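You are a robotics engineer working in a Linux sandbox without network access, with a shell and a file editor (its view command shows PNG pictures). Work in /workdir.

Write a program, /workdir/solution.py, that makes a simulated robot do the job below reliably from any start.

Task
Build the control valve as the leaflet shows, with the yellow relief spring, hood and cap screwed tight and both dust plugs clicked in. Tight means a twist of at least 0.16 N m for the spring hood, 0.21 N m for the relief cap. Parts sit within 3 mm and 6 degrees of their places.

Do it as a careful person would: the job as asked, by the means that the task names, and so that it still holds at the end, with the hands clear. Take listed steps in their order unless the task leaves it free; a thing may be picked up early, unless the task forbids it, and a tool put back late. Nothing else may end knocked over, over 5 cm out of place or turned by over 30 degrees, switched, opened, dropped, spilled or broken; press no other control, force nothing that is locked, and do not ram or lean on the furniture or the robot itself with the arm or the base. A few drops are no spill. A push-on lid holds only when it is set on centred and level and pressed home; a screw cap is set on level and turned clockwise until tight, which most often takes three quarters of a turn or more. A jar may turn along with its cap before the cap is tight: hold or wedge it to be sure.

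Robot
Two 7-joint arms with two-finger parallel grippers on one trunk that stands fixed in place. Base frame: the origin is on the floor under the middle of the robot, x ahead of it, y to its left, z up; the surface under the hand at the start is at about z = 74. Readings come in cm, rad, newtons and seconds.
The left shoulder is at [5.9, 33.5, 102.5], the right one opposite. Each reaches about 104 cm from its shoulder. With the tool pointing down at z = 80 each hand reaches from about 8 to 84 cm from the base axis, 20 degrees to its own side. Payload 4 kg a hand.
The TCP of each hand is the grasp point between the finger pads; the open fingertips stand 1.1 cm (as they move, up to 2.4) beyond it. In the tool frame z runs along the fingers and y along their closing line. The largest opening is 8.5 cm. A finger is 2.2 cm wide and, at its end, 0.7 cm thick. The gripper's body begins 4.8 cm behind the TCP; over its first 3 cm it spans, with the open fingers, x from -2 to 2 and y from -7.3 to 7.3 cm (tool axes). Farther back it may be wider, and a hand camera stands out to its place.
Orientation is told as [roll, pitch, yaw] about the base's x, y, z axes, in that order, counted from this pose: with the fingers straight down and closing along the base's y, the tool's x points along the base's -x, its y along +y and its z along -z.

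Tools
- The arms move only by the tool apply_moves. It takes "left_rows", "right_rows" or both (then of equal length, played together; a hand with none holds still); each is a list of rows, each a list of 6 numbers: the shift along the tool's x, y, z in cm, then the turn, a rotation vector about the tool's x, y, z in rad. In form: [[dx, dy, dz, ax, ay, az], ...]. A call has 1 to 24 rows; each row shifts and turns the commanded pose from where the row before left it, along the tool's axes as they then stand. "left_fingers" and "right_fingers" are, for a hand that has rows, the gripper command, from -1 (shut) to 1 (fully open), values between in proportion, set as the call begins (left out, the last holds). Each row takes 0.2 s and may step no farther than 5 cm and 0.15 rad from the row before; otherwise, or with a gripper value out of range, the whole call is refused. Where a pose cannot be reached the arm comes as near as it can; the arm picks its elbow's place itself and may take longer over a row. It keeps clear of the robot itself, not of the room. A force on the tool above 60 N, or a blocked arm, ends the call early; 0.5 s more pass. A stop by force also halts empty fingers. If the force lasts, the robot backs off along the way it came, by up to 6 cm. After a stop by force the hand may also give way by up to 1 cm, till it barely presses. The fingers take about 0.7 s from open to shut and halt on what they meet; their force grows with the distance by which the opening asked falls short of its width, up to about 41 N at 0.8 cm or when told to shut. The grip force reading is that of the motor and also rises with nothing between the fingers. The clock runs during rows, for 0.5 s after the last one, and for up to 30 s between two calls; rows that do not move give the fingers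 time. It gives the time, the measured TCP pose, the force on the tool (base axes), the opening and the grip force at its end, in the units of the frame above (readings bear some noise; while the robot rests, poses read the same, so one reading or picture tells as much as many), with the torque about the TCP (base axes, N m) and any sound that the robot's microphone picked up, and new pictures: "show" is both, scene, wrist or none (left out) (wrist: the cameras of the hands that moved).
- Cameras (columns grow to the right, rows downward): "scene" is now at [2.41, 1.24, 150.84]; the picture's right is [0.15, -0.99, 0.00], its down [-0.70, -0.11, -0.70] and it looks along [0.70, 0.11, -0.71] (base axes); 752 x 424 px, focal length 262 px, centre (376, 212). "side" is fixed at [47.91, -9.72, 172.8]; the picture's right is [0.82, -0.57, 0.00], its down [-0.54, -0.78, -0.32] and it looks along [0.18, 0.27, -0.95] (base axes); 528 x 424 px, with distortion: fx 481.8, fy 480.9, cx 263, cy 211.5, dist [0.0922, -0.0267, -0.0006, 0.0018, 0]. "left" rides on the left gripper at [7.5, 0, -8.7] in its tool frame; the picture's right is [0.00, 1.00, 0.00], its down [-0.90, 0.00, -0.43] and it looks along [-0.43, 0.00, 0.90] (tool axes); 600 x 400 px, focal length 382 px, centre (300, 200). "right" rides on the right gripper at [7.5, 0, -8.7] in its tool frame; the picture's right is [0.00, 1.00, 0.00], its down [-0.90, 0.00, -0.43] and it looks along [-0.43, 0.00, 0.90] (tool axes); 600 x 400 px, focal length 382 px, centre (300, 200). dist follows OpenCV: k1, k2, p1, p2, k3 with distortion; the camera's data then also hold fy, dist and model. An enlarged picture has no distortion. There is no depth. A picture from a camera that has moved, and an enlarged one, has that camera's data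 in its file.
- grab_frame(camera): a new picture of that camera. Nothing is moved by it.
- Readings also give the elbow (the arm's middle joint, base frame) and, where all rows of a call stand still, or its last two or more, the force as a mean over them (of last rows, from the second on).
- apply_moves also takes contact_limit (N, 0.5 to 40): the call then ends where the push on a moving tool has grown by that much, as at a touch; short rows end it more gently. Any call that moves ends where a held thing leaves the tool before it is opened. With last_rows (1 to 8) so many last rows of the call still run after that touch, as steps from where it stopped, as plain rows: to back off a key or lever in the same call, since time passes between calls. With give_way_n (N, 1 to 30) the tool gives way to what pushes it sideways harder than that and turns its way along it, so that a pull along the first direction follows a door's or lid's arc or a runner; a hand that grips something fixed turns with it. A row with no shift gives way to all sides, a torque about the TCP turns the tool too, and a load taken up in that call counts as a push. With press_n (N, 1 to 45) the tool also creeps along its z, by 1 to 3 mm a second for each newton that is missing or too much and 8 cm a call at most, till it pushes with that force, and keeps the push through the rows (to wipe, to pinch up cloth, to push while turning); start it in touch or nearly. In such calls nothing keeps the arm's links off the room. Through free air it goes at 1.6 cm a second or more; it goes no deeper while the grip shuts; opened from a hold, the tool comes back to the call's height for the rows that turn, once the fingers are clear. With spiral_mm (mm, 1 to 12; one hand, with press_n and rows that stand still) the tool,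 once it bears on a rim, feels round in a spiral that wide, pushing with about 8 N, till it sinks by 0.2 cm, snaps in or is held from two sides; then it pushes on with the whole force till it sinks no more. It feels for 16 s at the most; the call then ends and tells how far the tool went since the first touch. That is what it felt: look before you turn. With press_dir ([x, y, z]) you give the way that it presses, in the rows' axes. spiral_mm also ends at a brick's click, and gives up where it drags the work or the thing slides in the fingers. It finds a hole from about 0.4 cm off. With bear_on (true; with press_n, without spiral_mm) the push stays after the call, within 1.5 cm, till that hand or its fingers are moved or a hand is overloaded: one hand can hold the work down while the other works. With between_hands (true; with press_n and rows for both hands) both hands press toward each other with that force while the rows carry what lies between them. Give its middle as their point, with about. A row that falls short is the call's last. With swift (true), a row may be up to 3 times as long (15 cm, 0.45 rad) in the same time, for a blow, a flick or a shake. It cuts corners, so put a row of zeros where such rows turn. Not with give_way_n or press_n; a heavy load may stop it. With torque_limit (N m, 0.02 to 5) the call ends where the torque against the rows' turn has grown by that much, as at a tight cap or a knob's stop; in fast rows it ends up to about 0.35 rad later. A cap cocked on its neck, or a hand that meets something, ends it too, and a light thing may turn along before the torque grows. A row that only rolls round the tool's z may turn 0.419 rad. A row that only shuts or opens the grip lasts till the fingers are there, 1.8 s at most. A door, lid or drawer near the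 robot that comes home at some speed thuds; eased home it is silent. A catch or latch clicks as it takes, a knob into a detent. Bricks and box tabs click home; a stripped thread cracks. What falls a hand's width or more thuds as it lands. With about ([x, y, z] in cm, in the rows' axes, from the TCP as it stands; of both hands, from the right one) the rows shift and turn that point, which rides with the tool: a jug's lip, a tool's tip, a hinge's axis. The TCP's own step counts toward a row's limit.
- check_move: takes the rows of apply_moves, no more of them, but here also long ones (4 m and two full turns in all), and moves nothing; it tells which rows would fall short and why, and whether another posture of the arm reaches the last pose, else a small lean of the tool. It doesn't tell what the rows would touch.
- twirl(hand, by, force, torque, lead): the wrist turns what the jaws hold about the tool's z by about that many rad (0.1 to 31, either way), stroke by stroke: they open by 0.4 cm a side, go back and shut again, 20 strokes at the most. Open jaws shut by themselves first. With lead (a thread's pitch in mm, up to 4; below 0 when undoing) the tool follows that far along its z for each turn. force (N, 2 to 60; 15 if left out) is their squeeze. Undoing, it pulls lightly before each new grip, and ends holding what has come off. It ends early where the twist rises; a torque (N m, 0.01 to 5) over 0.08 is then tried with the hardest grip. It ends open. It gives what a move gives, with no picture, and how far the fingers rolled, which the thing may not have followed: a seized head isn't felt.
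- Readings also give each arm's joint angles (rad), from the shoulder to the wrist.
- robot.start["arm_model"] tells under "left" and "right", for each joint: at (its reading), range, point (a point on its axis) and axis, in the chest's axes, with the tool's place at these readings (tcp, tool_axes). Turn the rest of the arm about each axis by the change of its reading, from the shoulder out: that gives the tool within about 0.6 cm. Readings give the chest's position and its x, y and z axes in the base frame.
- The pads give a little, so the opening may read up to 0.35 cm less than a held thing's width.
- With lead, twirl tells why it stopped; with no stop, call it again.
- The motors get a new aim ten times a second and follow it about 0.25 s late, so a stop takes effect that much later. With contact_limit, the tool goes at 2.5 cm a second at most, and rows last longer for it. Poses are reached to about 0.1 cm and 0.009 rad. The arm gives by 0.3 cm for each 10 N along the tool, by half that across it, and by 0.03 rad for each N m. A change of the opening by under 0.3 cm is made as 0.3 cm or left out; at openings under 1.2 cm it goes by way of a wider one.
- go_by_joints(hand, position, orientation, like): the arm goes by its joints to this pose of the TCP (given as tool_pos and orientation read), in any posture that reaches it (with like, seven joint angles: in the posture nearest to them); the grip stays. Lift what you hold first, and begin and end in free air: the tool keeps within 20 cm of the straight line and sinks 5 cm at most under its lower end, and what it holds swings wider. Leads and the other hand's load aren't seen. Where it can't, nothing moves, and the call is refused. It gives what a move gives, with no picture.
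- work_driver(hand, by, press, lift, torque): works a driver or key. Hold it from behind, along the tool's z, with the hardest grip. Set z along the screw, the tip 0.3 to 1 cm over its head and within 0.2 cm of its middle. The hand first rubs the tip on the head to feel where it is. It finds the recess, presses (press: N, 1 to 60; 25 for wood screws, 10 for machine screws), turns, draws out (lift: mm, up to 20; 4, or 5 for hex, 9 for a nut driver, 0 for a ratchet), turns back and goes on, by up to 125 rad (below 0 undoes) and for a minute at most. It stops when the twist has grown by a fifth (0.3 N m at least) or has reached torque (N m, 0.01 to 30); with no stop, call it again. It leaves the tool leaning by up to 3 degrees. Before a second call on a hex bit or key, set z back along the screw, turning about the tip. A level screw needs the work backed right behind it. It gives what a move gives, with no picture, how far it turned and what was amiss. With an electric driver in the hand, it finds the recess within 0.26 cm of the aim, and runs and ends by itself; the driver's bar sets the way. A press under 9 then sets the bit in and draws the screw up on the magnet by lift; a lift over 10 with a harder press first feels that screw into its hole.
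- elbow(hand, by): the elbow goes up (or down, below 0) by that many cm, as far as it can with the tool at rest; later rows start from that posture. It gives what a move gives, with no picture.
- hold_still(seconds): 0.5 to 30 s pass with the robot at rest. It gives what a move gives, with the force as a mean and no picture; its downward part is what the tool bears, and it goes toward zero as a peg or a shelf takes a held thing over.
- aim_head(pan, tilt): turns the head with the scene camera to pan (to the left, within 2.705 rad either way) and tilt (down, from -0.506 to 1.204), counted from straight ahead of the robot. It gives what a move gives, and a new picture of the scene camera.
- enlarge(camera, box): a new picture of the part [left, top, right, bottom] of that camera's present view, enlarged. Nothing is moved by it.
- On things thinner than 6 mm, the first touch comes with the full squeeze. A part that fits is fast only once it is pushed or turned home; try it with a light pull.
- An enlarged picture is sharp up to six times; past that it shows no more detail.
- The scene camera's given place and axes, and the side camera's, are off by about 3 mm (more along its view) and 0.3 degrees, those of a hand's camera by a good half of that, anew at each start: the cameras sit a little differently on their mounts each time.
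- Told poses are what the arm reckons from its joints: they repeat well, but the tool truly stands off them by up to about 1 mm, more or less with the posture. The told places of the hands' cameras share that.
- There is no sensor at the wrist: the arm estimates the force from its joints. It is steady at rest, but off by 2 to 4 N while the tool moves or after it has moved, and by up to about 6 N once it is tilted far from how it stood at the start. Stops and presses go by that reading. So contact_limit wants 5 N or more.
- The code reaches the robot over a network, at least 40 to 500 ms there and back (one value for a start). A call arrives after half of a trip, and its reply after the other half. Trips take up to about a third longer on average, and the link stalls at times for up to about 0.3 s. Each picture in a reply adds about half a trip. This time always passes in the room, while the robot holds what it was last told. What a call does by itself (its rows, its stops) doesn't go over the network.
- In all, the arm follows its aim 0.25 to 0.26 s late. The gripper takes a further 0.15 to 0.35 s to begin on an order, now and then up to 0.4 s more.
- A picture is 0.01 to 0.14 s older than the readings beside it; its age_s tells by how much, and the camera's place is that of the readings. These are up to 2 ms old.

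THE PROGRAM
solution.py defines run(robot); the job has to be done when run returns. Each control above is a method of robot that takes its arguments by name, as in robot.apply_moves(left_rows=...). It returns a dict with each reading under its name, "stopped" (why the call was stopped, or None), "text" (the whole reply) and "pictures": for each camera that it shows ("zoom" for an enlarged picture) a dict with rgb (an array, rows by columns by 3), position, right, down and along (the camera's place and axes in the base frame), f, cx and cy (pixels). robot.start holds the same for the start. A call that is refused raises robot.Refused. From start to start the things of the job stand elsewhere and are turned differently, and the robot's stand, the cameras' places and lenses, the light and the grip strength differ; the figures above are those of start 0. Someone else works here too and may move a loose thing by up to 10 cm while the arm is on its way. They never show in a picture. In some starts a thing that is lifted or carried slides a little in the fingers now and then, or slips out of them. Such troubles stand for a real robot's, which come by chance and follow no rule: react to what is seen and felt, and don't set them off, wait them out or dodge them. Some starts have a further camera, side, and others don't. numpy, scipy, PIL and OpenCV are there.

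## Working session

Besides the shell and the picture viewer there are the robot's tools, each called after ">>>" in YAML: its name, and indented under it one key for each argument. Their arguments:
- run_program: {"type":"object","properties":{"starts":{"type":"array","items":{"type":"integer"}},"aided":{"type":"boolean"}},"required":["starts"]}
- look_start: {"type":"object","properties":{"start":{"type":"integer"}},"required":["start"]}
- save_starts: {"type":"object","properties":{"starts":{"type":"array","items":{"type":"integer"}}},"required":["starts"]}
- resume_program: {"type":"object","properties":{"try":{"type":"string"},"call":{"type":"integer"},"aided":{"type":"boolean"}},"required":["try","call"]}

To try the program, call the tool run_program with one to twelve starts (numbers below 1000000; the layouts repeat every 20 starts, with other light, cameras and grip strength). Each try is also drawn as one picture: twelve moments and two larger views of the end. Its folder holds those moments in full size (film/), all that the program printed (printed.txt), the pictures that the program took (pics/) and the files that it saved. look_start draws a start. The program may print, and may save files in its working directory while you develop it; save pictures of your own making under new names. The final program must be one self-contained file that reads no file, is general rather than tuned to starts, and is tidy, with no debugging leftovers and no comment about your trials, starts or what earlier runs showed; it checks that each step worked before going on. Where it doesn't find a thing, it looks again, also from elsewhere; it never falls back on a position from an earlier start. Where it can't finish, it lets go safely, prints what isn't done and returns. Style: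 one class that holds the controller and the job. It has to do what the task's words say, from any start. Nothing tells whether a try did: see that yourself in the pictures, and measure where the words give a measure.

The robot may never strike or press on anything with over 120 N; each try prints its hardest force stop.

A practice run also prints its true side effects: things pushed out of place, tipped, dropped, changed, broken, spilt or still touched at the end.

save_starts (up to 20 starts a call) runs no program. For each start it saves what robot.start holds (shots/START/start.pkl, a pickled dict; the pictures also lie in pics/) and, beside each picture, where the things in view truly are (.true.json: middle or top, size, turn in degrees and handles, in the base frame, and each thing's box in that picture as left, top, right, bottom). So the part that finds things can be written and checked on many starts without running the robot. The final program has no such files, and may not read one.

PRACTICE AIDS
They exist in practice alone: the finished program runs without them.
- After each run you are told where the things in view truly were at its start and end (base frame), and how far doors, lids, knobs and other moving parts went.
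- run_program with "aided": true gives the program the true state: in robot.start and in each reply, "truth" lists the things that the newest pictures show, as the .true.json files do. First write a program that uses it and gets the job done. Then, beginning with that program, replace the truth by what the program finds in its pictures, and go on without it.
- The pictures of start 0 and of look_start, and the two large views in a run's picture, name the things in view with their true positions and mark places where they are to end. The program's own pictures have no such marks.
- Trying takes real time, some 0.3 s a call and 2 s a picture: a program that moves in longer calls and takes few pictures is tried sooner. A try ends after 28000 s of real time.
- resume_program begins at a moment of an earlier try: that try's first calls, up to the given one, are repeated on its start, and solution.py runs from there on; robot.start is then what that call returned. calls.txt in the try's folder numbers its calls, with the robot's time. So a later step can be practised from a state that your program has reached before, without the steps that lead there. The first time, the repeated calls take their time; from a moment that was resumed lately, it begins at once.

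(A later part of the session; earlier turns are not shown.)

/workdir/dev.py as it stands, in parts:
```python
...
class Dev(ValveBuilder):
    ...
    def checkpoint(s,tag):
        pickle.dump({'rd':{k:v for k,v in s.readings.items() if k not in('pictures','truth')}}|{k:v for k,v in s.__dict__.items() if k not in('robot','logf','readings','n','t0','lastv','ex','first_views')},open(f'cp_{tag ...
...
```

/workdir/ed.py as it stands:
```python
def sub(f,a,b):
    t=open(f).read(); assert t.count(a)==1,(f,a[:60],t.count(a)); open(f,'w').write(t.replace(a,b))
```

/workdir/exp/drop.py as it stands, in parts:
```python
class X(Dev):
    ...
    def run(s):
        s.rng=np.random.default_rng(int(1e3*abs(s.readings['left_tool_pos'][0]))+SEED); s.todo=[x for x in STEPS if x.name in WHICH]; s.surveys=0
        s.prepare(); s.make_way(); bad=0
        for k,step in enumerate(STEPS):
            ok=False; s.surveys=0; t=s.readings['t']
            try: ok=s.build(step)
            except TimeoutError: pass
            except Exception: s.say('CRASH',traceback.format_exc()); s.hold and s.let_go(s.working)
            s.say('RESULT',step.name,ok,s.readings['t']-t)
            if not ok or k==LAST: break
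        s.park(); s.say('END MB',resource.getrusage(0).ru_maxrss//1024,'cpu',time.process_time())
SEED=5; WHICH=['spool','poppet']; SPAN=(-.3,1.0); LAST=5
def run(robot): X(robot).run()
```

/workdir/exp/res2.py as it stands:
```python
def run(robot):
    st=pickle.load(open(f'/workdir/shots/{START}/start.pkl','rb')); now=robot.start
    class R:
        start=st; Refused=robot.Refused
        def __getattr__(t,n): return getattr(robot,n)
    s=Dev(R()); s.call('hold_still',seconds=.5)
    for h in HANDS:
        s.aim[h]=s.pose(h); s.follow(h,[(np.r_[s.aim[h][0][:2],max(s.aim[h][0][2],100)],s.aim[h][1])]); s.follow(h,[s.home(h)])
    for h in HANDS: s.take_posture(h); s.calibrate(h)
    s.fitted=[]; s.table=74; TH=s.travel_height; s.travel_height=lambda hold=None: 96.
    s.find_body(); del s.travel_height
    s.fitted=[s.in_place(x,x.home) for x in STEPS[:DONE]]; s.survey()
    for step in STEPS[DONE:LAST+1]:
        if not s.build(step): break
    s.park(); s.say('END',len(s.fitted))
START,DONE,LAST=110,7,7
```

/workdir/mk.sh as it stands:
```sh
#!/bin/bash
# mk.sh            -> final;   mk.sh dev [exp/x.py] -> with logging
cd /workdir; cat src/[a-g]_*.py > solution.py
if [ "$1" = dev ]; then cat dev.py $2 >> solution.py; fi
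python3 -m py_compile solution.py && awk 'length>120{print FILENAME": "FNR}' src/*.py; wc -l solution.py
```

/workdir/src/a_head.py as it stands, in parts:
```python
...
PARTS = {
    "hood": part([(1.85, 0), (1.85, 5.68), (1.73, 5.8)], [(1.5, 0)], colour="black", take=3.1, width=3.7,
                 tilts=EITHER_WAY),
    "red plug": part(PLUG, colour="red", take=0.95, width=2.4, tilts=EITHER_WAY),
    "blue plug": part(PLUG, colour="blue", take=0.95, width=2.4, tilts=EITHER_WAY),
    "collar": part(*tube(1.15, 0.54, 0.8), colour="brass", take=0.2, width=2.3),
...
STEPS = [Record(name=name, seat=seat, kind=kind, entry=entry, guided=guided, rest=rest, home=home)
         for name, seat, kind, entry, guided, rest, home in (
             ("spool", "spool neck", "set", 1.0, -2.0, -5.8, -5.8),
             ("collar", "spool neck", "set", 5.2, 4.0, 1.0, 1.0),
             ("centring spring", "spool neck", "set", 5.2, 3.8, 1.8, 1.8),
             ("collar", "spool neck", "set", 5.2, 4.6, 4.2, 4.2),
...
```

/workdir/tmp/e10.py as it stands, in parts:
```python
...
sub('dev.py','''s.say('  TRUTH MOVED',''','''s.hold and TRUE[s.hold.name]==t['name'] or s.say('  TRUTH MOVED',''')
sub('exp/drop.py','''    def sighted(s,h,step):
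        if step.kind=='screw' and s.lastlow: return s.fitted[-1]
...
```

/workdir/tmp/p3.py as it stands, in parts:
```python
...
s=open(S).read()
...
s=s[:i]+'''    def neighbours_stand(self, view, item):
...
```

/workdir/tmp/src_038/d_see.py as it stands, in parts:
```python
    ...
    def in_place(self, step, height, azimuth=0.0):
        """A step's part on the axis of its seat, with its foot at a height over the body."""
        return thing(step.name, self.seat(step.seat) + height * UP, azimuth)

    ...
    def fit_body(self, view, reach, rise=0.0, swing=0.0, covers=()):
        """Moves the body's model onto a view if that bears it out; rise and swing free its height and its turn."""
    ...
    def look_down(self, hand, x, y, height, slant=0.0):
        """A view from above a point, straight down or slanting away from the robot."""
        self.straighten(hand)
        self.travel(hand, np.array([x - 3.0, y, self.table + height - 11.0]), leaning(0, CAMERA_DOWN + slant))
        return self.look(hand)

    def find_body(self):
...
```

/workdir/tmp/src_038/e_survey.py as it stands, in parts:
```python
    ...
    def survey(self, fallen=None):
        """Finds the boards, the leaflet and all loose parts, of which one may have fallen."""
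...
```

>>> resume_program:
  try: "038_start110"
  call: 432
  aided: true

```text
start 110: the program crashed; ended at 911 s after 31 calls; force stops 0; side effects: none; picture: runs/042_start110/film.png
truly, at the start (base frame, cm): valve spool middle [67.5, 34.8, 80.0], turned -119.0 degrees; spring collar middle [61.4, 38.1, 76.8], turned -119.0 degrees; centring spring middle [70.2, 39.6, 77.6], turned -119.0 degrees; spring collar middle [64.0, 43.0, 76.8], turned -119.0 degrees; relief poppet middle [85.5, -12.1, 76.1], turned 68.0 degrees; yellow relief spring middle [70.1, -19.2, 77.9], turned -88.0 degrees; copper washer middle [62.6, -8.5, 77.3], turned -88.0 degrees; spring hood middle [72.2, 44.8, 79.3], turned -119.0 degrees; relief cap middle [62.9, -14.0, 78.2], turned -88.0 degrees; red dust plug middle [66.7, 47.9, 77.3], turned -119.0 degrees; blue dust plug middle [63.1, -19.5, 77.3], turned -88.0 degrees; green relief spring middle [69.9, -13.7, 77.9], turned -88.0 degrees; relief parts board middle [66.1, -13.9, 75.9], turned -88.0 degrees
truly, at the end (base frame, cm): relief poppet middle [71.0, 11.8, 82.3], turned 91.0 degrees; yellow relief spring middle [71.0, 11.8, 83.1], turned -75.0 degrees; copper washer middle [79.3, 6.3, 75.6], turned 114.0 degrees; spring hood middle [71.0, 18.2, 84.3], turned -141.0 degrees; relief cap middle [62.9, -14.0, 78.2], turned -88.0 degrees; red dust plug middle [66.7, 47.9, 77.3], turned -119.0 degrees; blue dust plug middle [63.1, -19.5, 77.3], turned -88.0 degrees; spool parts board middle [66.8, 41.4, 75.8], turned -119.0 degrees; relief parts board middle [66.1, -13.9, 75.9], turned -88.0 degrees; green relief spring middle [69.9, -13.7, 77.9], turned -88.0 degrees
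Traceback (most recent call last):
  File "solution.py", line 1635, in run
    s.fitted=[s.in_place(x,x.home) for x in STEPS[:DONE]]; s.survey()
              ~~~~~~~~~~^^^^^^^^^^
  File "solution.py", line 870, in in_place
    return thing(step.name, self.seat(step.seat) + height * UP, azimuth)
                            ~~~~~~~~~^^^^^^^^^^^
  File "solution.py", line 863, in seat
    return self.body.centre + SEATS[name] * heading(self.body.azimuth + np.pi / 2)
           ^^^^^^^^^^^^^^^^
AttributeError: 'NoneType' object has no attribute 'centre'
```

```bash
cd /workdir && PYTHONPATH=. python3 - <<'E'
from ed import sub
sub('exp/res2.py','''    s.fitted=[]; s.table=74; TH=s.travel_height; s.travel_height=lambda hold=None: 96.
    s.find_body(); del s.travel_height
    s.fitted=[s.in_place(x,x.home) for x in STEPS[:DONE]]; s.survey()
''','''    s.body=Record(centre=np.array([*BODY,81.38]),azimuth=0.); s.table=73.98
    s.fitted=[s.in_place(x,x.home) for x in STEPS[:DONE]]
    v=s.look_down('left',BODY[0]-4,BODY[1],31); s.fit_body(v,.4,.2,.02); s.fitted=[s.in_place(x,x.home) for x in STEPS[:DONE]]; s.survey()
''')
sub('exp/res2.py','START,DONE,LAST=110,7,7','START,DONE,LAST,BODY=110,7,7,(71,15)')
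E
./mk.sh dev exp/res2.py
```

```text
1639 solution.py
```

>>> resume_program:
  try: "038_start110"
  call: 432
  aided: true

```text
start 110: the program ran to its end; ended at 1107 s after 145 calls; force stops 0; side effects: none; picture: runs/043_start110/film.png
truly, at the start (base frame, cm): valve spool middle [67.5, 34.8, 80.0], turned -119.0 degrees; spring collar middle [61.4, 38.1, 76.8], turned -119.0 degrees; centring spring middle [70.2, 39.6, 77.6], turned -119.0 degrees; spring collar middle [64.0, 43.0, 76.8], turned -119.0 degrees; relief poppet middle [85.5, -12.1, 76.1], turned 68.0 degrees; yellow relief spring middle [70.1, -19.2, 77.9], turned -88.0 degrees; copper washer middle [62.6, -8.5, 77.3], turned -88.0 degrees; spring hood middle [72.2, 44.8, 79.3], turned -119.0 degrees; relief cap middle [62.9, -14.0, 78.2], turned -88.0 degrees; red dust plug middle [66.7, 47.9, 77.3], turned -119.0 degrees; blue dust plug middle [63.1, -19.5, 77.3], turned -88.0 degrees; green relief spring middle [69.9, -13.7, 77.9], turned -88.0 degrees; relief parts board middle [66.1, -13.9, 75.9], turned -88.0 degrees
truly, at the end (base frame, cm): relief poppet middle [71.0, 11.8, 82.3], turned 91.0 degrees; yellow relief spring middle [71.0, 11.8, 83.1], turned -75.0 degrees; copper washer middle [71.0, 11.8, 81.5], turned 37.0 degrees; spring hood middle [71.0, 18.2, 84.3], turned -141.0 degrees; relief cap middle [62.9, -14.0, 78.2], turned -88.0 degrees; red dust plug middle [66.7, 47.9, 77.3], turned -119.0 degrees; blue dust plug middle [63.1, -19.5, 77.3], turned -88.0 degrees; spool parts board middle [66.8, 41.4, 75.8], turned -119.0 degrees; relief parts board middle [66.1, -13.9, 75.9], turned -88.0 degrees; green relief spring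 middle [69.9, -13.7, 77.9], turned -88.0 degrees
```

```bash
cd /workdir && cut -c1-230 $(ls -d runs/*_start110 | tail -1)/log.txt | tail -70
```

```text
[869] POSTURE left [-0.66,-0.01,-0.6,2.06,-0.05,0.65,0.09]
[873] calib left True [-0.2,-0.04,0.14] [1.05,0.98,0.98]
[873] POSTURE right [0.61,-0.05,0.63,2.1,0.03,0.65,0.0]
[878] calib right True [-0.06,0.1,0.22] [0.96,0.9,0.88]
[882]    body v3 0.97 [0.04,-0.09,-0.01] [71.04,14.91,81.37]
[882] SURVEY None
[948]   find red plug <red plug [66.79,47.66,76.37] a0 t0> E[-0.09,0.24,-0.02] t0 ((0.66 0.37)) 1s
[948]   find blue plug <blue plug [63.04,-19.34,76.37] a0 t0> E[0.06,-0.16,-0.02] t0 ((0.74 0.25)) 1s
[963]    exam v28 <washer [79.24,6.3,75.51] a24 t90> 0.96 E[-0.1,-0.02,0.09] t90 0:0.23 90:0.96 2s
[963]   find washer <washer [79.24,6.3,75.51] a24 t90> E[-0.1,-0.02,0.09] t90 ((0.03 0.03) (0.03 0.03) (0.43 0.08)) 4s
[963]   find green spring <green spring [70.04,-13.84,76.37] a0 t0> E[-0.06,0.19,0.07] t0 ((0.59)) 1s
[974]    exam v31 <cap [62.94,-13.96,76.32] a2 t0> 0.84 E[-0.06,-0.03,0.03] t0 0:0.84 90:0.23 180:0.52 4s
[974]   find cap <cap [62.94,-13.96,76.32] a2 t0> E[-0.06,-0.03,0.03] t0 ((0.35 0.12)) 5s
[974]   boards ([67.12,41.6,-0.51] [66.42,-13.46,0.0]) leaflet [100.58,18.4,-0.31,10.0,20.72]
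[974] == STEP 7 washer call 76 cpu 16
[982]    rest v34 <washer [79.25,6.31,75.51] a24 t90> 0.93 [0.01,0.01,0.0] E[-0.11,-0.02,0.09] t90
[982]  pick <washer [79.25,6.31,75.51] a24 t90> left cost 79.06 pitch -1.22 w 3.00 ROUGH30 from <washer [79.53,6.43,75.51] a24 t-90> to <washer [56.19,14.93,75.5] a7 t-90>
[996]    rest v36 <washer [79.18,6.2,75.51] a24 t90> 0.91 [-0.08,-0.11,0.0] E[-0.02,0.04,0.09] t90
[1004]  picked False 1.48 [0.3,1.19,-0.27,0.79,0.45,0.87,-0.5]
[1014]    exam v37 <washer [78.94,6.06,75.41] a84 t90> 0.92 E[-0.08,0.06,0.09] t90 0:0.14 90:0.92 2s
[1014]  pick <washer [78.94,6.06,75.41] a84 t90> right cost 48.68 pitch -0.52 w 3.06  from <washer [78.97,6.36,75.41] a84 t-90> to <washer [56.04,7.91,73.97] a-53 t0>
[1030]    rest v41 <washer [78.96,6.17,75.41] a85 t90> 0.94 [0.02,0.11,0.0] E[-0.03,0.07,0.09] t90
[1039]  picked True 3.00 [0.01,1.59,-0.94,0.44,-0.13,1.03,1.58]
[1039]  SET DOWN washer
[1053]     ! stopped in row 6 (right hand): the force on the tool changed by as much as was asked; the 
[1067]    exam v42 <washer [56.17,7.95,73.96] a-53 t0> 0.98 E[-0.09,0.0,-0.01] t180 0:0.98 90:0.35 2s
[1067]  pick <washer [56.17,7.95,73.96] a-53 t0> right cost 12.19 pitch 0.41 w 3.06  from <washer [56.17,7.95,73.96] a38 t0> to <washer [71.04,11.73,81.41] a53 t0>
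[1076]    rest v46 <washer [56.16,7.9,73.96] a-53 t0> 0.93 [-0.01,-0.05,0.0] E[-0.05,0.03,-0.01] t180
[1083]     ! stopped in row 8 (right hand): the force on the tool changed by as much as was asked; the 
[1086]  picked True 3.00 [0.65,0.84,-0.07,1.57,0.2,0.32,-0.21]
[1089]    body v47 0.96 [0.03,0.06,0.0] [71.07,14.98,81.37]
[1099]  lowered washer True [-0.03,0.03,0.03] [-0.2,0.7,-1.4]
[1103]    body v48 0.95 [0.01,-0.01,0.0] [71.09,14.97,81.37]
[1103]  sighted v48 washer True  ((1.09 0.12)) ()  E[-0.05,0.04,-0.02] t180
[1107] END 8
```

```bash
cd /workdir
PYTHONPATH=. python3 - <<'E'
from ed import sub
sub('exp/drop.py',"""            ok=False; s.surveys=0; t=s.readings['t']
""","""            ok=False; s.surveys=0; t=s.readings['t']
            if step.seat==bad: s.fitted.append(s.in_place(step,step.home)); continue
""")
sub('exp/drop.py',"""            if not ok or k==LAST: break
""","""            if not ok: bad=step.seat; s.fitted.append(s.in_place(step,step.home))
            if k==LAST: break
""")
sub('exp/drop.py',"SEED=5; WHICH=['spool','poppet']; SPAN=(-.3,1.0); LAST=5","SEED=11; WHICH=list(PARTS); SPAN=(-.3,1.3); LAST=10")
E
./mk.sh dev exp/drop.py; free -m; nproc; df -h /workdir | tail -1
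```

```text
1666 solution.py
               total        used        free      shared  buff/cache   available
Mem:            3984         393        3461          13         398        3591
Swap:              0           0           0
2
/dev/vda        252G   11G   71G  14% /
```

>>> run_program:
  starts: [60,62,64,66,69,71,73,75]
  aided: true

```text
start 60: the program ran to its end; ended at 2766 s after 1464 calls; force stops 0; side effects: cv blue on the floor; picture: runs/044_start60/film.png
truly, at the start (base frame, cm): valve spool middle [74.4, 31.1, 80.0], turned -66.0 degrees; spring collar middle [68.0, 28.3, 76.8], turned -66.0 degrees; centring spring middle [72.2, 36.2, 77.6], turned -66.0 degrees; spring collar middle [65.8, 33.4, 76.8], turned -66.0 degrees; relief poppet middle [84.9, 16.8, 76.1], turned -176.0 degrees; yellow relief spring middle [73.6, -23.6, 77.9], turned -112.0 degrees; copper washer middle [71.1, -10.8, 77.3], turned -112.0 degrees; spring hood middle [69.2, 41.0, 79.3], turned -66.0 degrees; relief cap middle [69.1, -15.9, 78.2], turned -112.0 degrees; red dust plug middle [63.6, 38.5, 77.3], turned -66.0 degrees; blue dust plug middle [67.1, -21.0, 77.3], turned -112.0 degrees; relief parts board middle [72.1, -17.1, 75.9], turned -112.0 degrees
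truly, at the end (base frame, cm): valve spool middle [15.4, 12.8, 5.4], turned 43.0 degrees; spring collar middle [68.0, 28.3, 76.8], turned -66.0 degrees; centring spring middle [72.2, 36.2, 77.6], turned -66.0 degrees; spring collar middle [65.8, 33.4, 76.8], turned -66.0 degrees; relief poppet middle [71.0, 6.8, 82.3], turned -68.0 degrees; yellow relief spring middle [71.0, 6.8, 83.1], turned -107.0 degrees; copper washer middle [71.0, 6.8, 81.5], turned 85.0 degrees; spring hood middle [69.2, 41.0, 79.3], turned -66.0 degrees; relief cap middle [71.0, 6.8, 84.1], turned 22.0 degrees; red dust plug middle [71.0, 17.8, 81.4], turned -168.0 degrees; blue dust plug middle [41.4, 13.3, 1.2], turned 129.0 degrees; spool parts board middle [68.7, 34.7, 75.8], turned -66.0 degrees; relief parts board middle [72.1, -17.1, 75.9], turned -112.0 degrees; green relief spring middle [75.6, -18.5, 77.9], turned -112.0 degrees

start 62: the program ran to its end; ended at 2996 s after 1745 calls; force stops 0; side effects: none; picture: runs/044_start62/film.png
truly, at the start (base frame, cm): valve spool middle [70.7, 25.1, 80.0], turned -55.0 degrees; spring collar middle [65.0, 21.1, 76.8], turned -55.0 degrees; centring spring middle [67.5, 29.6, 77.6], turned -55.0 degrees; spring collar middle [61.8, 25.6, 76.8], turned -55.0 degrees; relief poppet middle [77.8, 5.7, 76.1], turned 153.0 degrees; yellow relief spring middle [74.2, -32.4, 77.9], turned -77.0 degrees; copper washer middle [64.9, -23.2, 77.3], turned -77.0 degrees; spring hood middle [63.6, 33.7, 79.3], turned -55.0 degrees; relief cap middle [66.1, -28.6, 78.2], turned -77.0 degrees; red dust plug middle [58.5, 30.2, 77.3], turned -55.0 degrees; blue dust plug middle [67.4, -33.9, 77.3], turned -77.0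 degrees; spool parts board middle [64.4, 27.4, 75.8], turned -55.0 degrees
truly, at the end (base frame, cm): valve spool middle [71.0, 3.2, 81.1], turned -162.0 degrees; spring collar middle [71.0, 3.2, 86.0], turned 24.0 degrees; centring spring middle [71.0, 3.2, 84.4], turned -80.0 degrees; spring collar middle [71.0, 3.2, 82.8], turned -97.0 degrees; relief poppet middle [71.0, -3.2, 82.3], turned 147.0 degrees; yellow relief spring middle [71.0, -3.2, 83.1], turned -70.0 degrees; copper washer middle [71.0, -3.2, 81.5], turned 80.0 degrees; spring hood middle [71.0, 3.2, 84.9], turned -67.0 degrees; relief cap middle [71.0, -3.2, 84.1], turned 121.0 degrees; red dust plug middle [71.0, 7.8, 81.5], turned 48.0 degrees; blue dust plug middle [71.0, -7.8, 81.4], turned -2.0 degrees; spool parts board middle [64.4, 27.4, 75.8], turned -55.0 degrees; relief parts board middle [69.3, -27.9, 75.9], turned -77.0 degrees; green relief spring middle [73.0, -27.0, 77.9], turned -77.0 degrees

start 64: the program ran to its end; ended at 3571 s after 1854 calls; force stops 0; side effects: none; picture: runs/044_start64/film.png
truly, at the start (base frame, cm): valve spool middle [72.2, 26.4, 80.0], turned -61.0 degrees; spring collar middle [66.1, 22.9, 76.8], turned -61.0 degrees; centring spring middle [69.5, 31.2, 77.6], turned -61.0 degrees; spring collar middle [63.4, 27.7, 76.8], turned -61.0 degrees; relief poppet middle [53.9, -8.2, 76.1], turned 141.0 degrees; yellow relief spring middle [61.7, -25.0, 77.9], turned -103.0 degrees; copper washer middle [57.4, -12.7, 77.3], turned -103.0 degrees; spring hood middle [66.1, 35.6, 79.3], turned -61.0 degrees; relief cap middle [56.1, -18.1, 78.2], turned -103.0 degrees; red dust plug middle [60.7, 32.6, 77.3],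 turned -61.0 degrees; blue dust plug middle [54.8, -23.4, 77.3], turned -103.0 degrees; green relief spring middle [62.9, -19.7, 77.9], turned -103.0 degrees; relief parts board middle [59.2, -18.8, 75.9], turned -103.0 degrees; spool parts board middle [66.2, 29.3, 75.8], turned -61.0 degrees
truly, at the end (base frame, cm): valve spool middle [71.0, 8.2, 81.1], turned 66.0 degrees; spring collar middle [71.0, 8.2, 82.8], turned -42.0 degrees; centring spring middle [71.0, 8.1, 84.4], turned 67.0 degrees; spring collar middle [71.0, 8.2, 86.0], turned -72.0 degrees; relief poppet middle [71.0, 1.8, 82.3], turned 116.0 degrees; yellow relief spring middle [71.0, 1.8, 83.1], turned -54.0 degrees; copper washer middle [71.0, 1.8, 81.5], turned -119.0 degrees; spring hood middle [71.0, 8.2, 84.9], turned -85.0 degrees; relief cap middle [71.0, 1.8, 84.1], turned -106.0 degrees; red dust plug middle [71.0, 12.8, 81.4], turned 157.0 degrees; blue dust plug middle [71.0, -2.8, 81.4], turned 52.0 degrees; green relief spring middle [62.9, -19.7, 77.9], turned -103.0 degrees; relief parts board middle [59.2, -18.8, 75.9], turned -103.0 degrees; spool parts board middle [66.2, 29.3, 75.8], turned -60.0 degrees

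start 66: the program ran to its end; ended at 3699 s after 2246 calls; force stops 0; side effects: cv red on the floor; picture: runs/044_start66/film.png
truly, at the start (base frame, cm): valve spool middle [70.2, 25.6, 80.0], turned -70.0 degrees; spring collar middle [63.6, 23.2, 76.8], turned -70.0 degrees; centring spring middle [68.3, 30.8, 77.6], turned -70.0 degrees; spring collar middle [61.7, 28.4, 76.8], turned -70.0 degrees; relief poppet middle [62.6, -18.0, 76.1], turned 21.0 degrees; yellow relief spring middle [77.8, -30.1, 77.9], turned -90.0 degrees; copper washer middle [70.8, -19.1, 77.3], turned -90.0 degrees; spring hood middle [65.6, 35.7, 79.3], turned -70.0 degrees; relief cap middle [70.8, -24.6, 78.2], turned -90.0 degrees; red dust plug middle [59.8, 33.6, 77.3], turned -70.0 degrees; blue dust plug middle [70.8, -30.1, 77.3], turned -90.0 degrees; relief parts board middle [74.0, -24.6, 75.9], turned -90.0 degrees; green relief spring middle [77.8, -24.6, 77.9], turned -90.0 degrees; spool parts board middle [64.7, 29.5, 75.8], turned -70.0 degrees
truly, at the end (base frame, cm):

start 69: the program ran to its end; ended at 2771 s after 1701 calls; force stops 0; side effects: cv collar0 on the floor; picture: runs/044_start69/film.png
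truly, at the start (base frame, cm): valve spool middle [72.4, 28.9, 80.0], turned -77.0 degrees; spring collar middle [65.6, 27.3, 76.8], turned -77.0 degrees; centring spring middle [71.1, 34.3, 77.6], turned -77.0 degrees; spring collar middle [64.3, 32.7, 76.8], turned -77.0 degrees; relief poppet middle [73.5, -6.3, 77.1], turned -26.0 degrees; yellow relief spring middle [78.2, -27.4, 77.9], turned -96.0 degrees; copper washer middle [72.5, -15.7, 77.3], turned -96.0 degrees; spring hood middle [69.1, 39.6, 79.3], turned -77.0 degrees; relief cap middle [71.9, -21.1, 78.2], turned -96.0 degrees; red dust plug middle [63.0, 38.2, 77.3], turned -77.0 degrees; blue dust plug middle [71.3, -26.6, 77.3], turned -96.0 degrees; spool parts board middle [67.4, 33.4, 75.8], turned -77.0 degrees
truly, at the end (base frame, cm):

start 71: the program ran to its end; ended at 2857 s after 1429 calls; force stops 0; side effects: cv spool on the floor; picture: runs/044_start71/film.png
truly, at the start (base frame, cm): valve spool middle [70.5, 23.8, 80.0], turned -101.0 degrees; spring collar middle [63.6, 25.1, 76.8], turned -101.0 degrees; centring spring middle [71.5, 29.2, 77.6], turned -101.0 degrees; spring collar middle [64.6, 30.5, 76.8], turned -101.0 degrees; relief poppet middle [60.0, -4.9, 76.1], turned -156.0 degrees; yellow relief spring middle [77.8, -26.3, 77.9], turned -92.0 degrees; copper washer middle [71.1, -15.1, 77.3], turned -92.0 degrees; spring hood middle [71.8, 34.9, 79.3], turned -101.0 degrees; relief cap middle [71.0, -20.6, 78.2], turned -92.0 degrees; red dust plug middle [65.7, 36.0, 77.3], turned -101.0 degrees; blue dust plug middle [70.8, -26.1, 77.3], turned -92.0 degrees; relief parts board middle [74.2, -20.7, 75.9], turned -92.0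 degrees; green relief spring middle [78.0, -20.8, 77.9], turned -92.0 degrees
truly, at the end (base frame, cm): valve spool middle [51.1, -16.6, 0.8], turned -38.0 degrees; spring collar middle [63.6, 25.2, 76.8], turned -100.0 degrees; centring spring middle [71.4, 29.5, 77.6], turned -98.0 degrees; spring collar middle [64.6, 30.6, 76.8], turned -100.0 degrees; relief poppet middle [77.0, 4.0, 74.5], turned 1.0 degrees; yellow relief spring middle [77.8, -26.3, 77.9], turned -92.0 degrees; copper washer middle [71.1, -15.1, 77.3], turned -92.0 degrees; spring hood middle [72.3, 35.3, 79.3], turned -101.0 degrees; relief cap middle [71.0, -20.6, 78.2], turned -92.0 degrees; red dust plug middle [65.5, 36.1, 77.3], turned -103.0 degrees; blue dust plug middle [71.0, -2.8, 81.4], turned 180.0 degrees; spool parts board middle [67.8, 30.1, 75.8], turned -100.0 degrees; relief parts board middle [74.2, -20.7, 75.9], turned -92.0 degrees; green relief spring middle [78.0, -20.8, 77.9], turned -92.0 degrees

start 73: the program ran to its end; ended at 3114 s after 1898 calls; force stops 0; side effects: none; picture: runs/044_start73/film.png
truly, at the start (base frame, cm): valve spool middle [79.3, 28.7, 80.0], turned -55.0 degrees; spring collar middle [73.6, 24.7, 76.8], turned -55.0 degrees; centring spring middle [76.1, 33.2, 77.6], turned -55.0 degrees; spring collar middle [70.4, 29.2, 76.8], turned -55.0 degrees; relief poppet middle [60.2, -8.0, 76.1], turned -7.0 degrees; yellow relief spring middle [65.9, -28.7, 77.9], turned -102.0 degrees; copper washer middle [61.3, -16.5, 77.3], turned -102.0 degrees; spring hood middle [72.2, 37.3, 79.3], turned -55.0 degrees; relief cap middle [60.2, -21.9, 78.2], turned -102.0 degrees; red dust plug middle [67.2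, 33.7, 77.3], turned -55.0 degrees; blue dust plug middle [59.0, -27.3, 77.3], turned -102.0 degrees; green relief spring middle [67.0, -23.4, 77.9], turned -102.0 degrees; relief parts board middle [63.3, -22.6, 75.9], turned -102.0 degrees
truly, at the end (base frame, cm): valve spool middle [71.0, 8.2, 81.1], turned -79.0 degrees; spring collar middle [88.5, -15.3, 75.1], turned -58.0 degrees; centring spring middle [70.9, 8.1, 84.4], turned -37.0 degrees; spring collar middle [71.0, 8.2, 82.8], turned -102.0 degrees; relief poppet middle [71.0, 1.8, 82.3], turned 140.0 degrees; yellow relief spring middle [71.0, 1.8, 83.1], turned -147.0 degrees; copper washer middle [71.0, 1.8, 81.5], turned -100.0 degrees; spring hood middle [71.0, 8.2, 84.9], turned -74.0 degrees; relief cap middle [71.0, 1.8, 84.1], turned -99.0 degrees; red dust plug middle [71.0, 12.8, 81.4], turned -85.0 degrees; blue dust plug middle [71.0, -2.8, 81.4], turned -40.0 degrees; green relief spring middle [67.0, -23.4, 77.9], turned -102.0 degrees; relief parts board middle [63.3, -22.6, 75.9], turned -102.0 degrees; spool parts board middle [73.1, 31.0, 75.8], turned -55.0 degrees

start 75: the program ran to its end; ended at 3699 s after 1882 calls; force stops 0; side effects: none; picture: runs/044_start75/film.png
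truly, at the start (base frame, cm): valve spool middle [72.1, 33.8, 80.0], turned -107.0 degrees; spring collar middle [65.4, 35.9, 76.8], turned -107.0 degrees; centring spring middle [73.7, 39.1, 77.6], turned -107.0 degrees; spring collar middle [67.0, 41.2, 76.8], turned -107.0 degrees; relief poppet middle [73.2, -22.3, 76.1], turned -42.0 degrees; yellow relief spring middle [68.3, -13.5, 77.9], turned -106.0 degrees; copper washer middle [64.6, -1.0, 77.3], turned -106.0 degrees; spring hood middle [74.6, 44.7, 79.3], turned -107.0 degrees; relief cap middle [63.1, -6.3, 78.2], turned -106.0 degrees; red dust plug middle [68.7, 46.5, 77.3], turned -107.0 degrees; blue dust plug middle [61.6, -11.6, 77.3], turned -106.0 degrees; green relief spring middle [69.8, -8.2, 77.9], turned -106.0 degrees; relief parts board middle [66.2, -7.2, 75.9], turned -106.0 degrees
truly, at the end (base frame, cm): valve spool middle [71.0, 18.2, 81.1], turned -20.0 degrees; spring collar middle [71.0, 18.2, 82.8], turned -151.0 degrees; centring spring middle [70.9, 18.1, 84.4], turned 59.0 degrees; spring collar middle [71.0, 18.2, 86.0], turned -149.0 degrees; relief poppet middle [71.0, 11.8, 82.3], turned -90.0 degrees; yellow relief spring middle [71.0, 11.8, 83.1], turned -141.0 degrees; copper washer middle [71.0, 11.7, 81.5], turned -119.0 degrees; spring hood middle [71.0, 18.2, 84.9], turned -115.0 degrees; relief cap middle [71.0, 11.8, 84.1], turned 17.0 degrees; red dust plug middle [71.0, 22.8, 81.5], turned 85.0 degrees; blue dust plug middle [71.0, 7.2, 81.4], turned 54.0 degrees; spool parts board middle [70.1, 40.2, 75.8], turned -107.0 degrees; green relief spring middle [69.8, -8.2, 77.9], turned -106.0 degrees; relief parts board middle [66.2, -7.2, 75.9],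 turned -106.0 degrees
```

```bash
cd /workdir && cp tmp/final_038.py solution.py; for d in runs/044_start*; do echo "== $d"; grep -E "DROP|RESULT|CRASH" $d/log.txt | awk '/DROP/{d=$0; sub(/^[^ ]* DROP /,"",d)} /RESULT|CRASH/{print substr($0,index($0,"]")+9) " <- " d; d=""}' | cut -c1-130; done
```

```text
== runs/044_start60
spool False 1117.10 <- spool 0.79 (((15.40 12.80 5.40) 90))
poppet True 269.50 <- poppet 0.84 (((62.30 9.90 74.50) 96))
yellow spring True 76.00 <- yellow spring 0.84 (((70.70 4.90 82.90) 0))
washer True 167.00 <- washer 0.71 (((53.70 -26.20 74.10) 0))
cap True 298.40 <- cap 1.06 (((89.50 22.00 75.90) 180))
red plug True 198.80 <- red plug 0.02 (((64.10 36.50 77.30) 0))
blue plug False 410.80 <- blue plug 0.89 (((41.40 13.30 1.20) 90))
== runs/044_start62
spool True 484.40 <- spool -0.02 (((66.10 28.20 77.20) 90))
collar True 168.00 <- collar 0.13 (((65.70 18.90 89.80) 0))
centring spring True 172.00 <- centring spring 0.14 (((67.50 29.70 77.60) 0))
collar True 38.90 <- collar 1.27 (((71.00 3.20 86.00) 180))
hood True 94.60 <- hood 1.15 (((71.00 3.20 84.90) 0))
poppet True 453.30 <- poppet 0.59 (((48.60 0.20 74.50) 96))
yellow spring True 272.70 <- yellow spring 0.45 (((73.90 -16.90 74.50) 90))
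washer True 319.70 <- washer -0.01 (((64.90 -23.00 77.50) 17))
cap True 313.40 <- cap 0.02 (((82.30 -21.30 75.50) 90))
red plug True 300.60 <- red plug 0.16 (((65.60 55.30 74.90) 180))
blue plug True 202.00 <- blue plug 0.18 (((68.30 -27.60 77.30) 0))
== runs/044_start64
spool True 1278.50 <- spool 0.86 (((72.50 21.30 77.00) 92))
collar True 168.40 <- collar 0.07 (((64.10 24.30 76.80) 0))
centring spring True 184.50 <- centring spring 0.01 (((69.20 28.60 77.60) 0))
collar True 173.90 <- collar 0.80 (((64.10 24.00 76.80) 0))
hood True 98.00 <- hood 1.05 (((71.00 8.20 84.90) 0))
poppet True 379.40 <- poppet 0.82 (((84.50 -3.00 75.50) 55))
yellow spring True 162.40 <- yellow spring -0.13 (((61.60 -25.00 77.90) 0))
washer True 38.20 <- washer 1.26 (((71.00 1.80 81.50) 0))
cap True 362.10 <- cap 1.07 (((81.40 6.30 76.00) 117))
red plug True 219.60 <- red plug 0.93 (((83.30 25.10 74.90) 0))
blue plug True 354.70 <- blue plug 0.41 (((64.80 5.80 75.20) 90))
== runs/044_start66
spool True 314.80 <- spool 0.46 (((71.20 26.20 77.20) 90))
collar True 172.30 <- collar 0.22 (((70.90 21.50 74.40) 0))
centring spring True 182.20 <- centring spring -0.29 (((68.20 30.90 77.60) 0))
collar True 264.10 <- collar 0.13 (((65.40 19.10 75.20) 90))
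hood True 461.30 <- hood 0.11 (((61.10 26.70 78.20) 90))
poppet True 133.00 <- poppet 1.29 (((70.80 2.00 84.10) 10))
yellow spring True 368.60 <- yellow spring 0.85 (((71.80 -1.50 82.90) 0))
washer True 443.10 <- washer 0.73 (((71.00 -3.90 90.50) 1))
cap True 580.10 <- cap 1.14 (((70.80 -24.60 78.20) 0))
red plug False 556.40 <- 
blue plug True 73.70 <- blue plug 1.02 (((70.80 -30.10 77.30) 0))
== runs/044_start69
spool True 464.50 <- spool 0.22 (((62.30 22.10 74.80) 90))
collar True 32.70 <- collar 1.06 (((71.00 8.20 82.80) 0))
centring spring True 238.70 <- centring spring 0.38 (((74.50 21.50 74.80) 90))
collar False 516.50 <- collar 0.86 (((71.00 8.20 82.80) 0))
poppet True 311.60 <- poppet 1.07 (((51.30 8.60 74.50) 96))
yellow spring True 155.40 <- yellow spring 0.84 (((71.70 -1.20 82.90) 0))
washer True 163.90 <- washer 0.68 (((71.20 -1.90 81.50) 180))
cap True 338.00 <- cap -0.14 (((71.90 -21.10 78.20) 0))
red plug True 305.00 <- red plug -0.24 (((63.00 38.20 77.30) 0))
blue plug True 66.90 <- blue plug 1.15 (((71.30 -26.60 77.30) 0))
== runs/044_start71
spool False 1574.80 <- spool 0.28 (((29.00 1.20 0.90) 89))
poppet False 299.10 <- poppet 0.98 (((77.00 4.00 74.50) 96))
red plug False 520.40 <- red plug -0.25 (((65.50 36.00 77.30) 0))
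blue plug True 319.60 <- blue plug 0.74 (((43.20 -23.50 74.90) 180))
== runs/044_start73
spool True 225.70 <- spool 0.55 (((74.10 15.50 80.50) 0))
collar True 260.90 <- collar 1.16 (((70.90 13.00 81.80) 180))
centring spring True 173.70 <- centring spring -0.25 (((76.20 33.30 77.60) 0))
collar True 172.50 <- collar 0.58 (((69.90 26.60 76.80) 180))
hood True 145.60 <- hood 1.16 (((70.30 7.60 86.70) 33))
poppet True 376.40 <- poppet -0.21 (((63.00 -9.80 74.50) 96))
yellow spring True 647.10 <- yellow spring 0.39 (((69.30 -13.50 74.50) 90))
washer True 164.10 <- washer -0.16 (((61.50 -16.50 77.30) 2))
cap True 205.80 <- cap -0.28 (((60.50 -21.90 78.20) 0))
red plug True 307.00 <- red plug 0.63 (((61.90 26.30 74.90) 180))
blue plug True 301.40 <- blue plug -0.11 (((68.40 -46.70 74.90) 180))
== runs/044_start75
spool True 390.00 <- spool 0.57 (((37.30 45.50 74.80) 90))
collar True 308.60 <- collar -0.17 (((66.90 41.20 86.20) 0))
centring spring True 299.50 <- centring spring 0.08 (((81.90 23.00 74.80) 90))
collar True 339.50 <- collar -0.29 (((69.80 36.80 83.60) 0))
hood True 100.30 <- hood 1.07 (((71.00 18.20 84.90) 0))
poppet True 688.90 <- poppet 0.13 (((76.10 -10.00 74.50) 96))
yellow spring True 252.50 <- yellow spring 0.84 (((62.10 10.60 74.50) 90))
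washer True 224.20 <- washer 0.55 (((68.60 8.00 81.50) 0))
cap True 290.60 <- cap 1.25 (((57.30 3.70 75.50) 90))
red plug True 285.00 <- red plug 0.33 (((68.00 55.70 75.10) 66))
blue plug True 346.50 <- blue plug 0.68 (((50.20 20.60 74.90) 180))
```

```bash
cd /workdir && cat seg.sh; ./seg.sh 044_start73 4 | cut -c1-200 | head -50; echo ------; ./seg.sh 044_start66 9 | grep -v find | cut -c1-200 | head -30
```

```text
#!/bin/bash
# seg.sh run k [n] : log of step k without routine finds
f=runs/$1/log.txt; name=$(grep -m1 "== STEP $2 " $f | sed 's/.*STEP [0-9]* \(.*\) call.*/\1/')
sed -n "/== STEP $2 /,/RESULT\|== STEP $(($2+1)) /p" $f | awk -v n="$name" '!/  find /||index($0,"find " n)||/False False/' | grep -v "   body\|boards\|POSTURE" | awk -v n="$name" '!/   rest/||index($0,"<" n)' | sed 's/stopped in row/row/; s/the force on the tool changed.*/CONTACT/; s/ hand)/)/' | tr -s ' ' | cut -c1-${W:-175} | head -${3:-40}
[963] == STEP 4 hood call 596 cpu 264
[966] rest v228 <hood [72.27,37.4,76.44] a0 t0> 0.82 [0.06,0.04,0.0] E[0.03,-0.1,-0.04] t0
[966] pick <hood [72.27,37.4,76.44] a0 t0> left cost 0.42 pitch 0.33 w 3.70 from <hood [72.27,37.4,76.44] a0 t0> to <hood [70.99,8.24,82.04] a-22 t0>
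[971] rest v230 <hood [72.31,37.38,76.44] a0 t0> 0.62 [0.04,-0.02,0.0] E[-0.01,-0.08,-0.04] t0
[979] picked True 3.67 [-0.09,0.81,-0.02,1.38,-0.03,0.63,0.1]
[990] DROP hood 1.16 (((70.30 7.60 86.70) 33))
[999] sighted v233 hood False D ((0.14 1.76) (0.17 1.08) (0.16 1.18)) (0.90 0.57) <hood [71.53,8.6,84.14] a-142 t33> E[-0.41,-0.84,2.36] t33
[1009] exam v234 <hood [71.51,8.62,84.14] a-142 t33> 0.82 E[0.05,-0.04,0.12] t33 0:0.24 90:0.34 180:0.20 F:0.92 8s
[1009] pick <hood [71.51,8.62,84.14] a-142 t33> right cost 0.27 pitch 0.03 w 3.70 from <hood [71.51,8.62,84.14] a38 t-33> to <hood [56.0,5.06,74.04] a38 t0>
[1028] rest v238 <hood [71.53,8.56,84.14] a-142 t33> 0.87 [0.01,-0.06,0.0] E[0.01,-0.01,0.12] t33
[1035] TRUTH MOVED centring spring [71.1,8.3,84.4] -> [71.1,8.3,86.4] tilt 4
[1036] picked True 3.67 [0.22,0.89,-0.63,1.26,0.76,0.58,-0.39]
[1036] SET DOWN hood
[1036] TRUTH MOVED centring spring [71.1,8.3,86.4] -> [70.9,8.1,84.4] tilt 0
[1039] ! heard: thud
[1041] held v239 hood 0.77 [-0.02,0.0,-0.1] -0.09 model E[0.05,-0.04,0.06] t1 fit E[0.08,-0.04,0.16] t1
[1046] ! row 17 (right): CONTACT
[1054] exam v240 <hood [56.14,5.11,73.98] a38 t0> 0.88 E[-0.04,0.02,0.02] t0 0:0.88 90:0.26 180:0.67 4s
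[1054] pick <hood [56.14,5.11,73.98] a38 t0> left cost 0.42 pitch 0.33 w 3.70 from <hood [56.14,5.11,73.98] a-30 t0> to <hood [70.99,8.24,82.04] a-22 t0>
[1069] rest v244 <hood [56.13,5.12,73.98] a38 t0> 0.71 [-0.01,0.01,0.0] E[-0.02,-0.03,0.02] t0
[1078] picked True 3.64 [0.5,0.69,-0.01,1.74,0.0,0.38,0.02]
[1084] held v246 hood 0.91 [-0.05,0.0,-0.17] -0.27 model E[0.04,-0.07,0.02] t0 fit E[0.1,-0.07,0.19] t0
[1107] press 10 [0.02,0.01,-0.04] tip 3.60
[1107] lowered hood True [0.02,-0.04,0.52] [2.4,2.5,6.5]
[1109] RESULT hood True 145.60
------
[3065] == STEP 9 red plug call 1824 cpu 899
[3065] SURVEY None
[3136] exam v671 <red plug [69.41,12.79,79.52] a176 t8> 0.33 E[-230.29,69.45,-79.36] t66 0:0.27 90:0.30 180:0.26 F:0.43 8s
[3151] exam v674 <red plug [69.69,12.41,79.39] a147 t22> 0.32 E[-231.89,64.68,-79.17] t66 0:0.28 90:0.26 180:0.22 F:0.42 8s
[3172] exam v677 <red plug [68.65,13.12,81.74] a-41 t149> 0.36 E[-230.01,69.64,-79.83] t66 0:0.26 90:0.26 180:0.26 F:0.46 7s
[3187] exam v680 <red plug [69.52,12.82,79.55] a-179 t13> 0.33 E[-229.2,72.99,-79.37] t66 0:0.26 90:0.26 180:0.26 F:0.43 5s
[3202] exam v683 <red plug [69.24,13.2,81.48] a-69 t145> 0.32 E[-231.7,65.3,-79.6] t66 0:0.26 90:0.26 180:0.25 F:0.42 7s
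[3216] exam v686 <red plug [68.94,12.94,81.25] a-85 t123> 0.36 E[-231.74,65.0,-79.63] t66 0:0.26 90:0.28 180:0.19 F:0.46 5s
[3304] exam v713 <red plug [68.89,12.87,79.52] a-8 t6> 0.47 E[-230.52,67.75,-79.37] t66 0:0.25 90:0.30 180:0.27 F:0.57 7s
[3322] exam v716 <red plug [68.65,13.13,81.76] a-40 t149> 0.34 E[-230.21,68.93,-79.84] t66 0:0.26 90:0.28 180:0.26 F:0.44 8s
[3338] exam v719 <red plug [69.51,12.85,79.55] a-176 t13> 0.31 E[-230.06,70.17,-79.37] t66 0:0.29 90:0.29 180:0.25 F:0.41 6s
[3351] exam v722 <red plug [69.17,13.2,81.69] a-62 t150> 0.38 E[-231.34,66.22,-79.77] t66 0:0.28 90:0.29 180:0.27 F:0.48 7s
[3351] SURVEY None
[3430] exam v749 <red plug [69.17,11.63,79.5] a86 t34> 0.36 E[-230.32,70.44,-79.18] t66 0:0.27 90:0.28 180:0.25 F:0.46 7s
[3446] exam v752 <red plug [69.52,12.79,79.55] a179 t14> 0.31 E[-231.82,64.18,-79.37] t66 0:0.28 90:0.26 180:0.22 F:0.41 7s
[3462] exam v755 <red plug [69.22,12.5,81.66] a61 t156> 0.41 E[-230.43,69.26,-79.7] t66 0:0.27 90:0.29 180:0.25 F:0.51 7s
[3477] exam v758 <red plug [68.72,13.64,83.15] a69 t180> 0.30 E[-228.33,72.6,-81.1] t66 0:0.25 90:0.29 180:0.30 F:0.29 5s
[3489] exam v761 <red plug [69.0,13.71,81.17] a-85 t109> 0.31 E[-231.23,65.59,-79.76] t66 0:0.30 90:0.27 180:0.25 F:0.41 7s
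[3503] exam v764 <red plug [68.75,12.76,81.46] a83 t0> 0.27 E[-231.39,64.17,-81.31] t66 0:0.27 90:0.26 180:0.21 F:0.24 5s
[3588] exam v791 <red plug [68.88,12.91,79.53] a-15 t9> 0.48 E[-230.64,67.38,-79.37] t66 0:0.27 90:0.27 180:0.25 F:0.58 8s
[3607] exam v794 <red plug [68.77,13.17,81.72] a-63 t154> 0.41 E[-230.18,68.92,-79.77] t66 0:0.25 90:0.31 180:0.25 F:0.51 7s
[3622] exam v797 <red plug [68.36,14.0,82.68] a-97 t90> 0.32 E[-228.99,70.28,-81.58] t66 0:0.28 90:0.32 180:0.25 F:0.39 4s
[3622] FAILED red plug
[3622] RESULT red plug False 556.40
```

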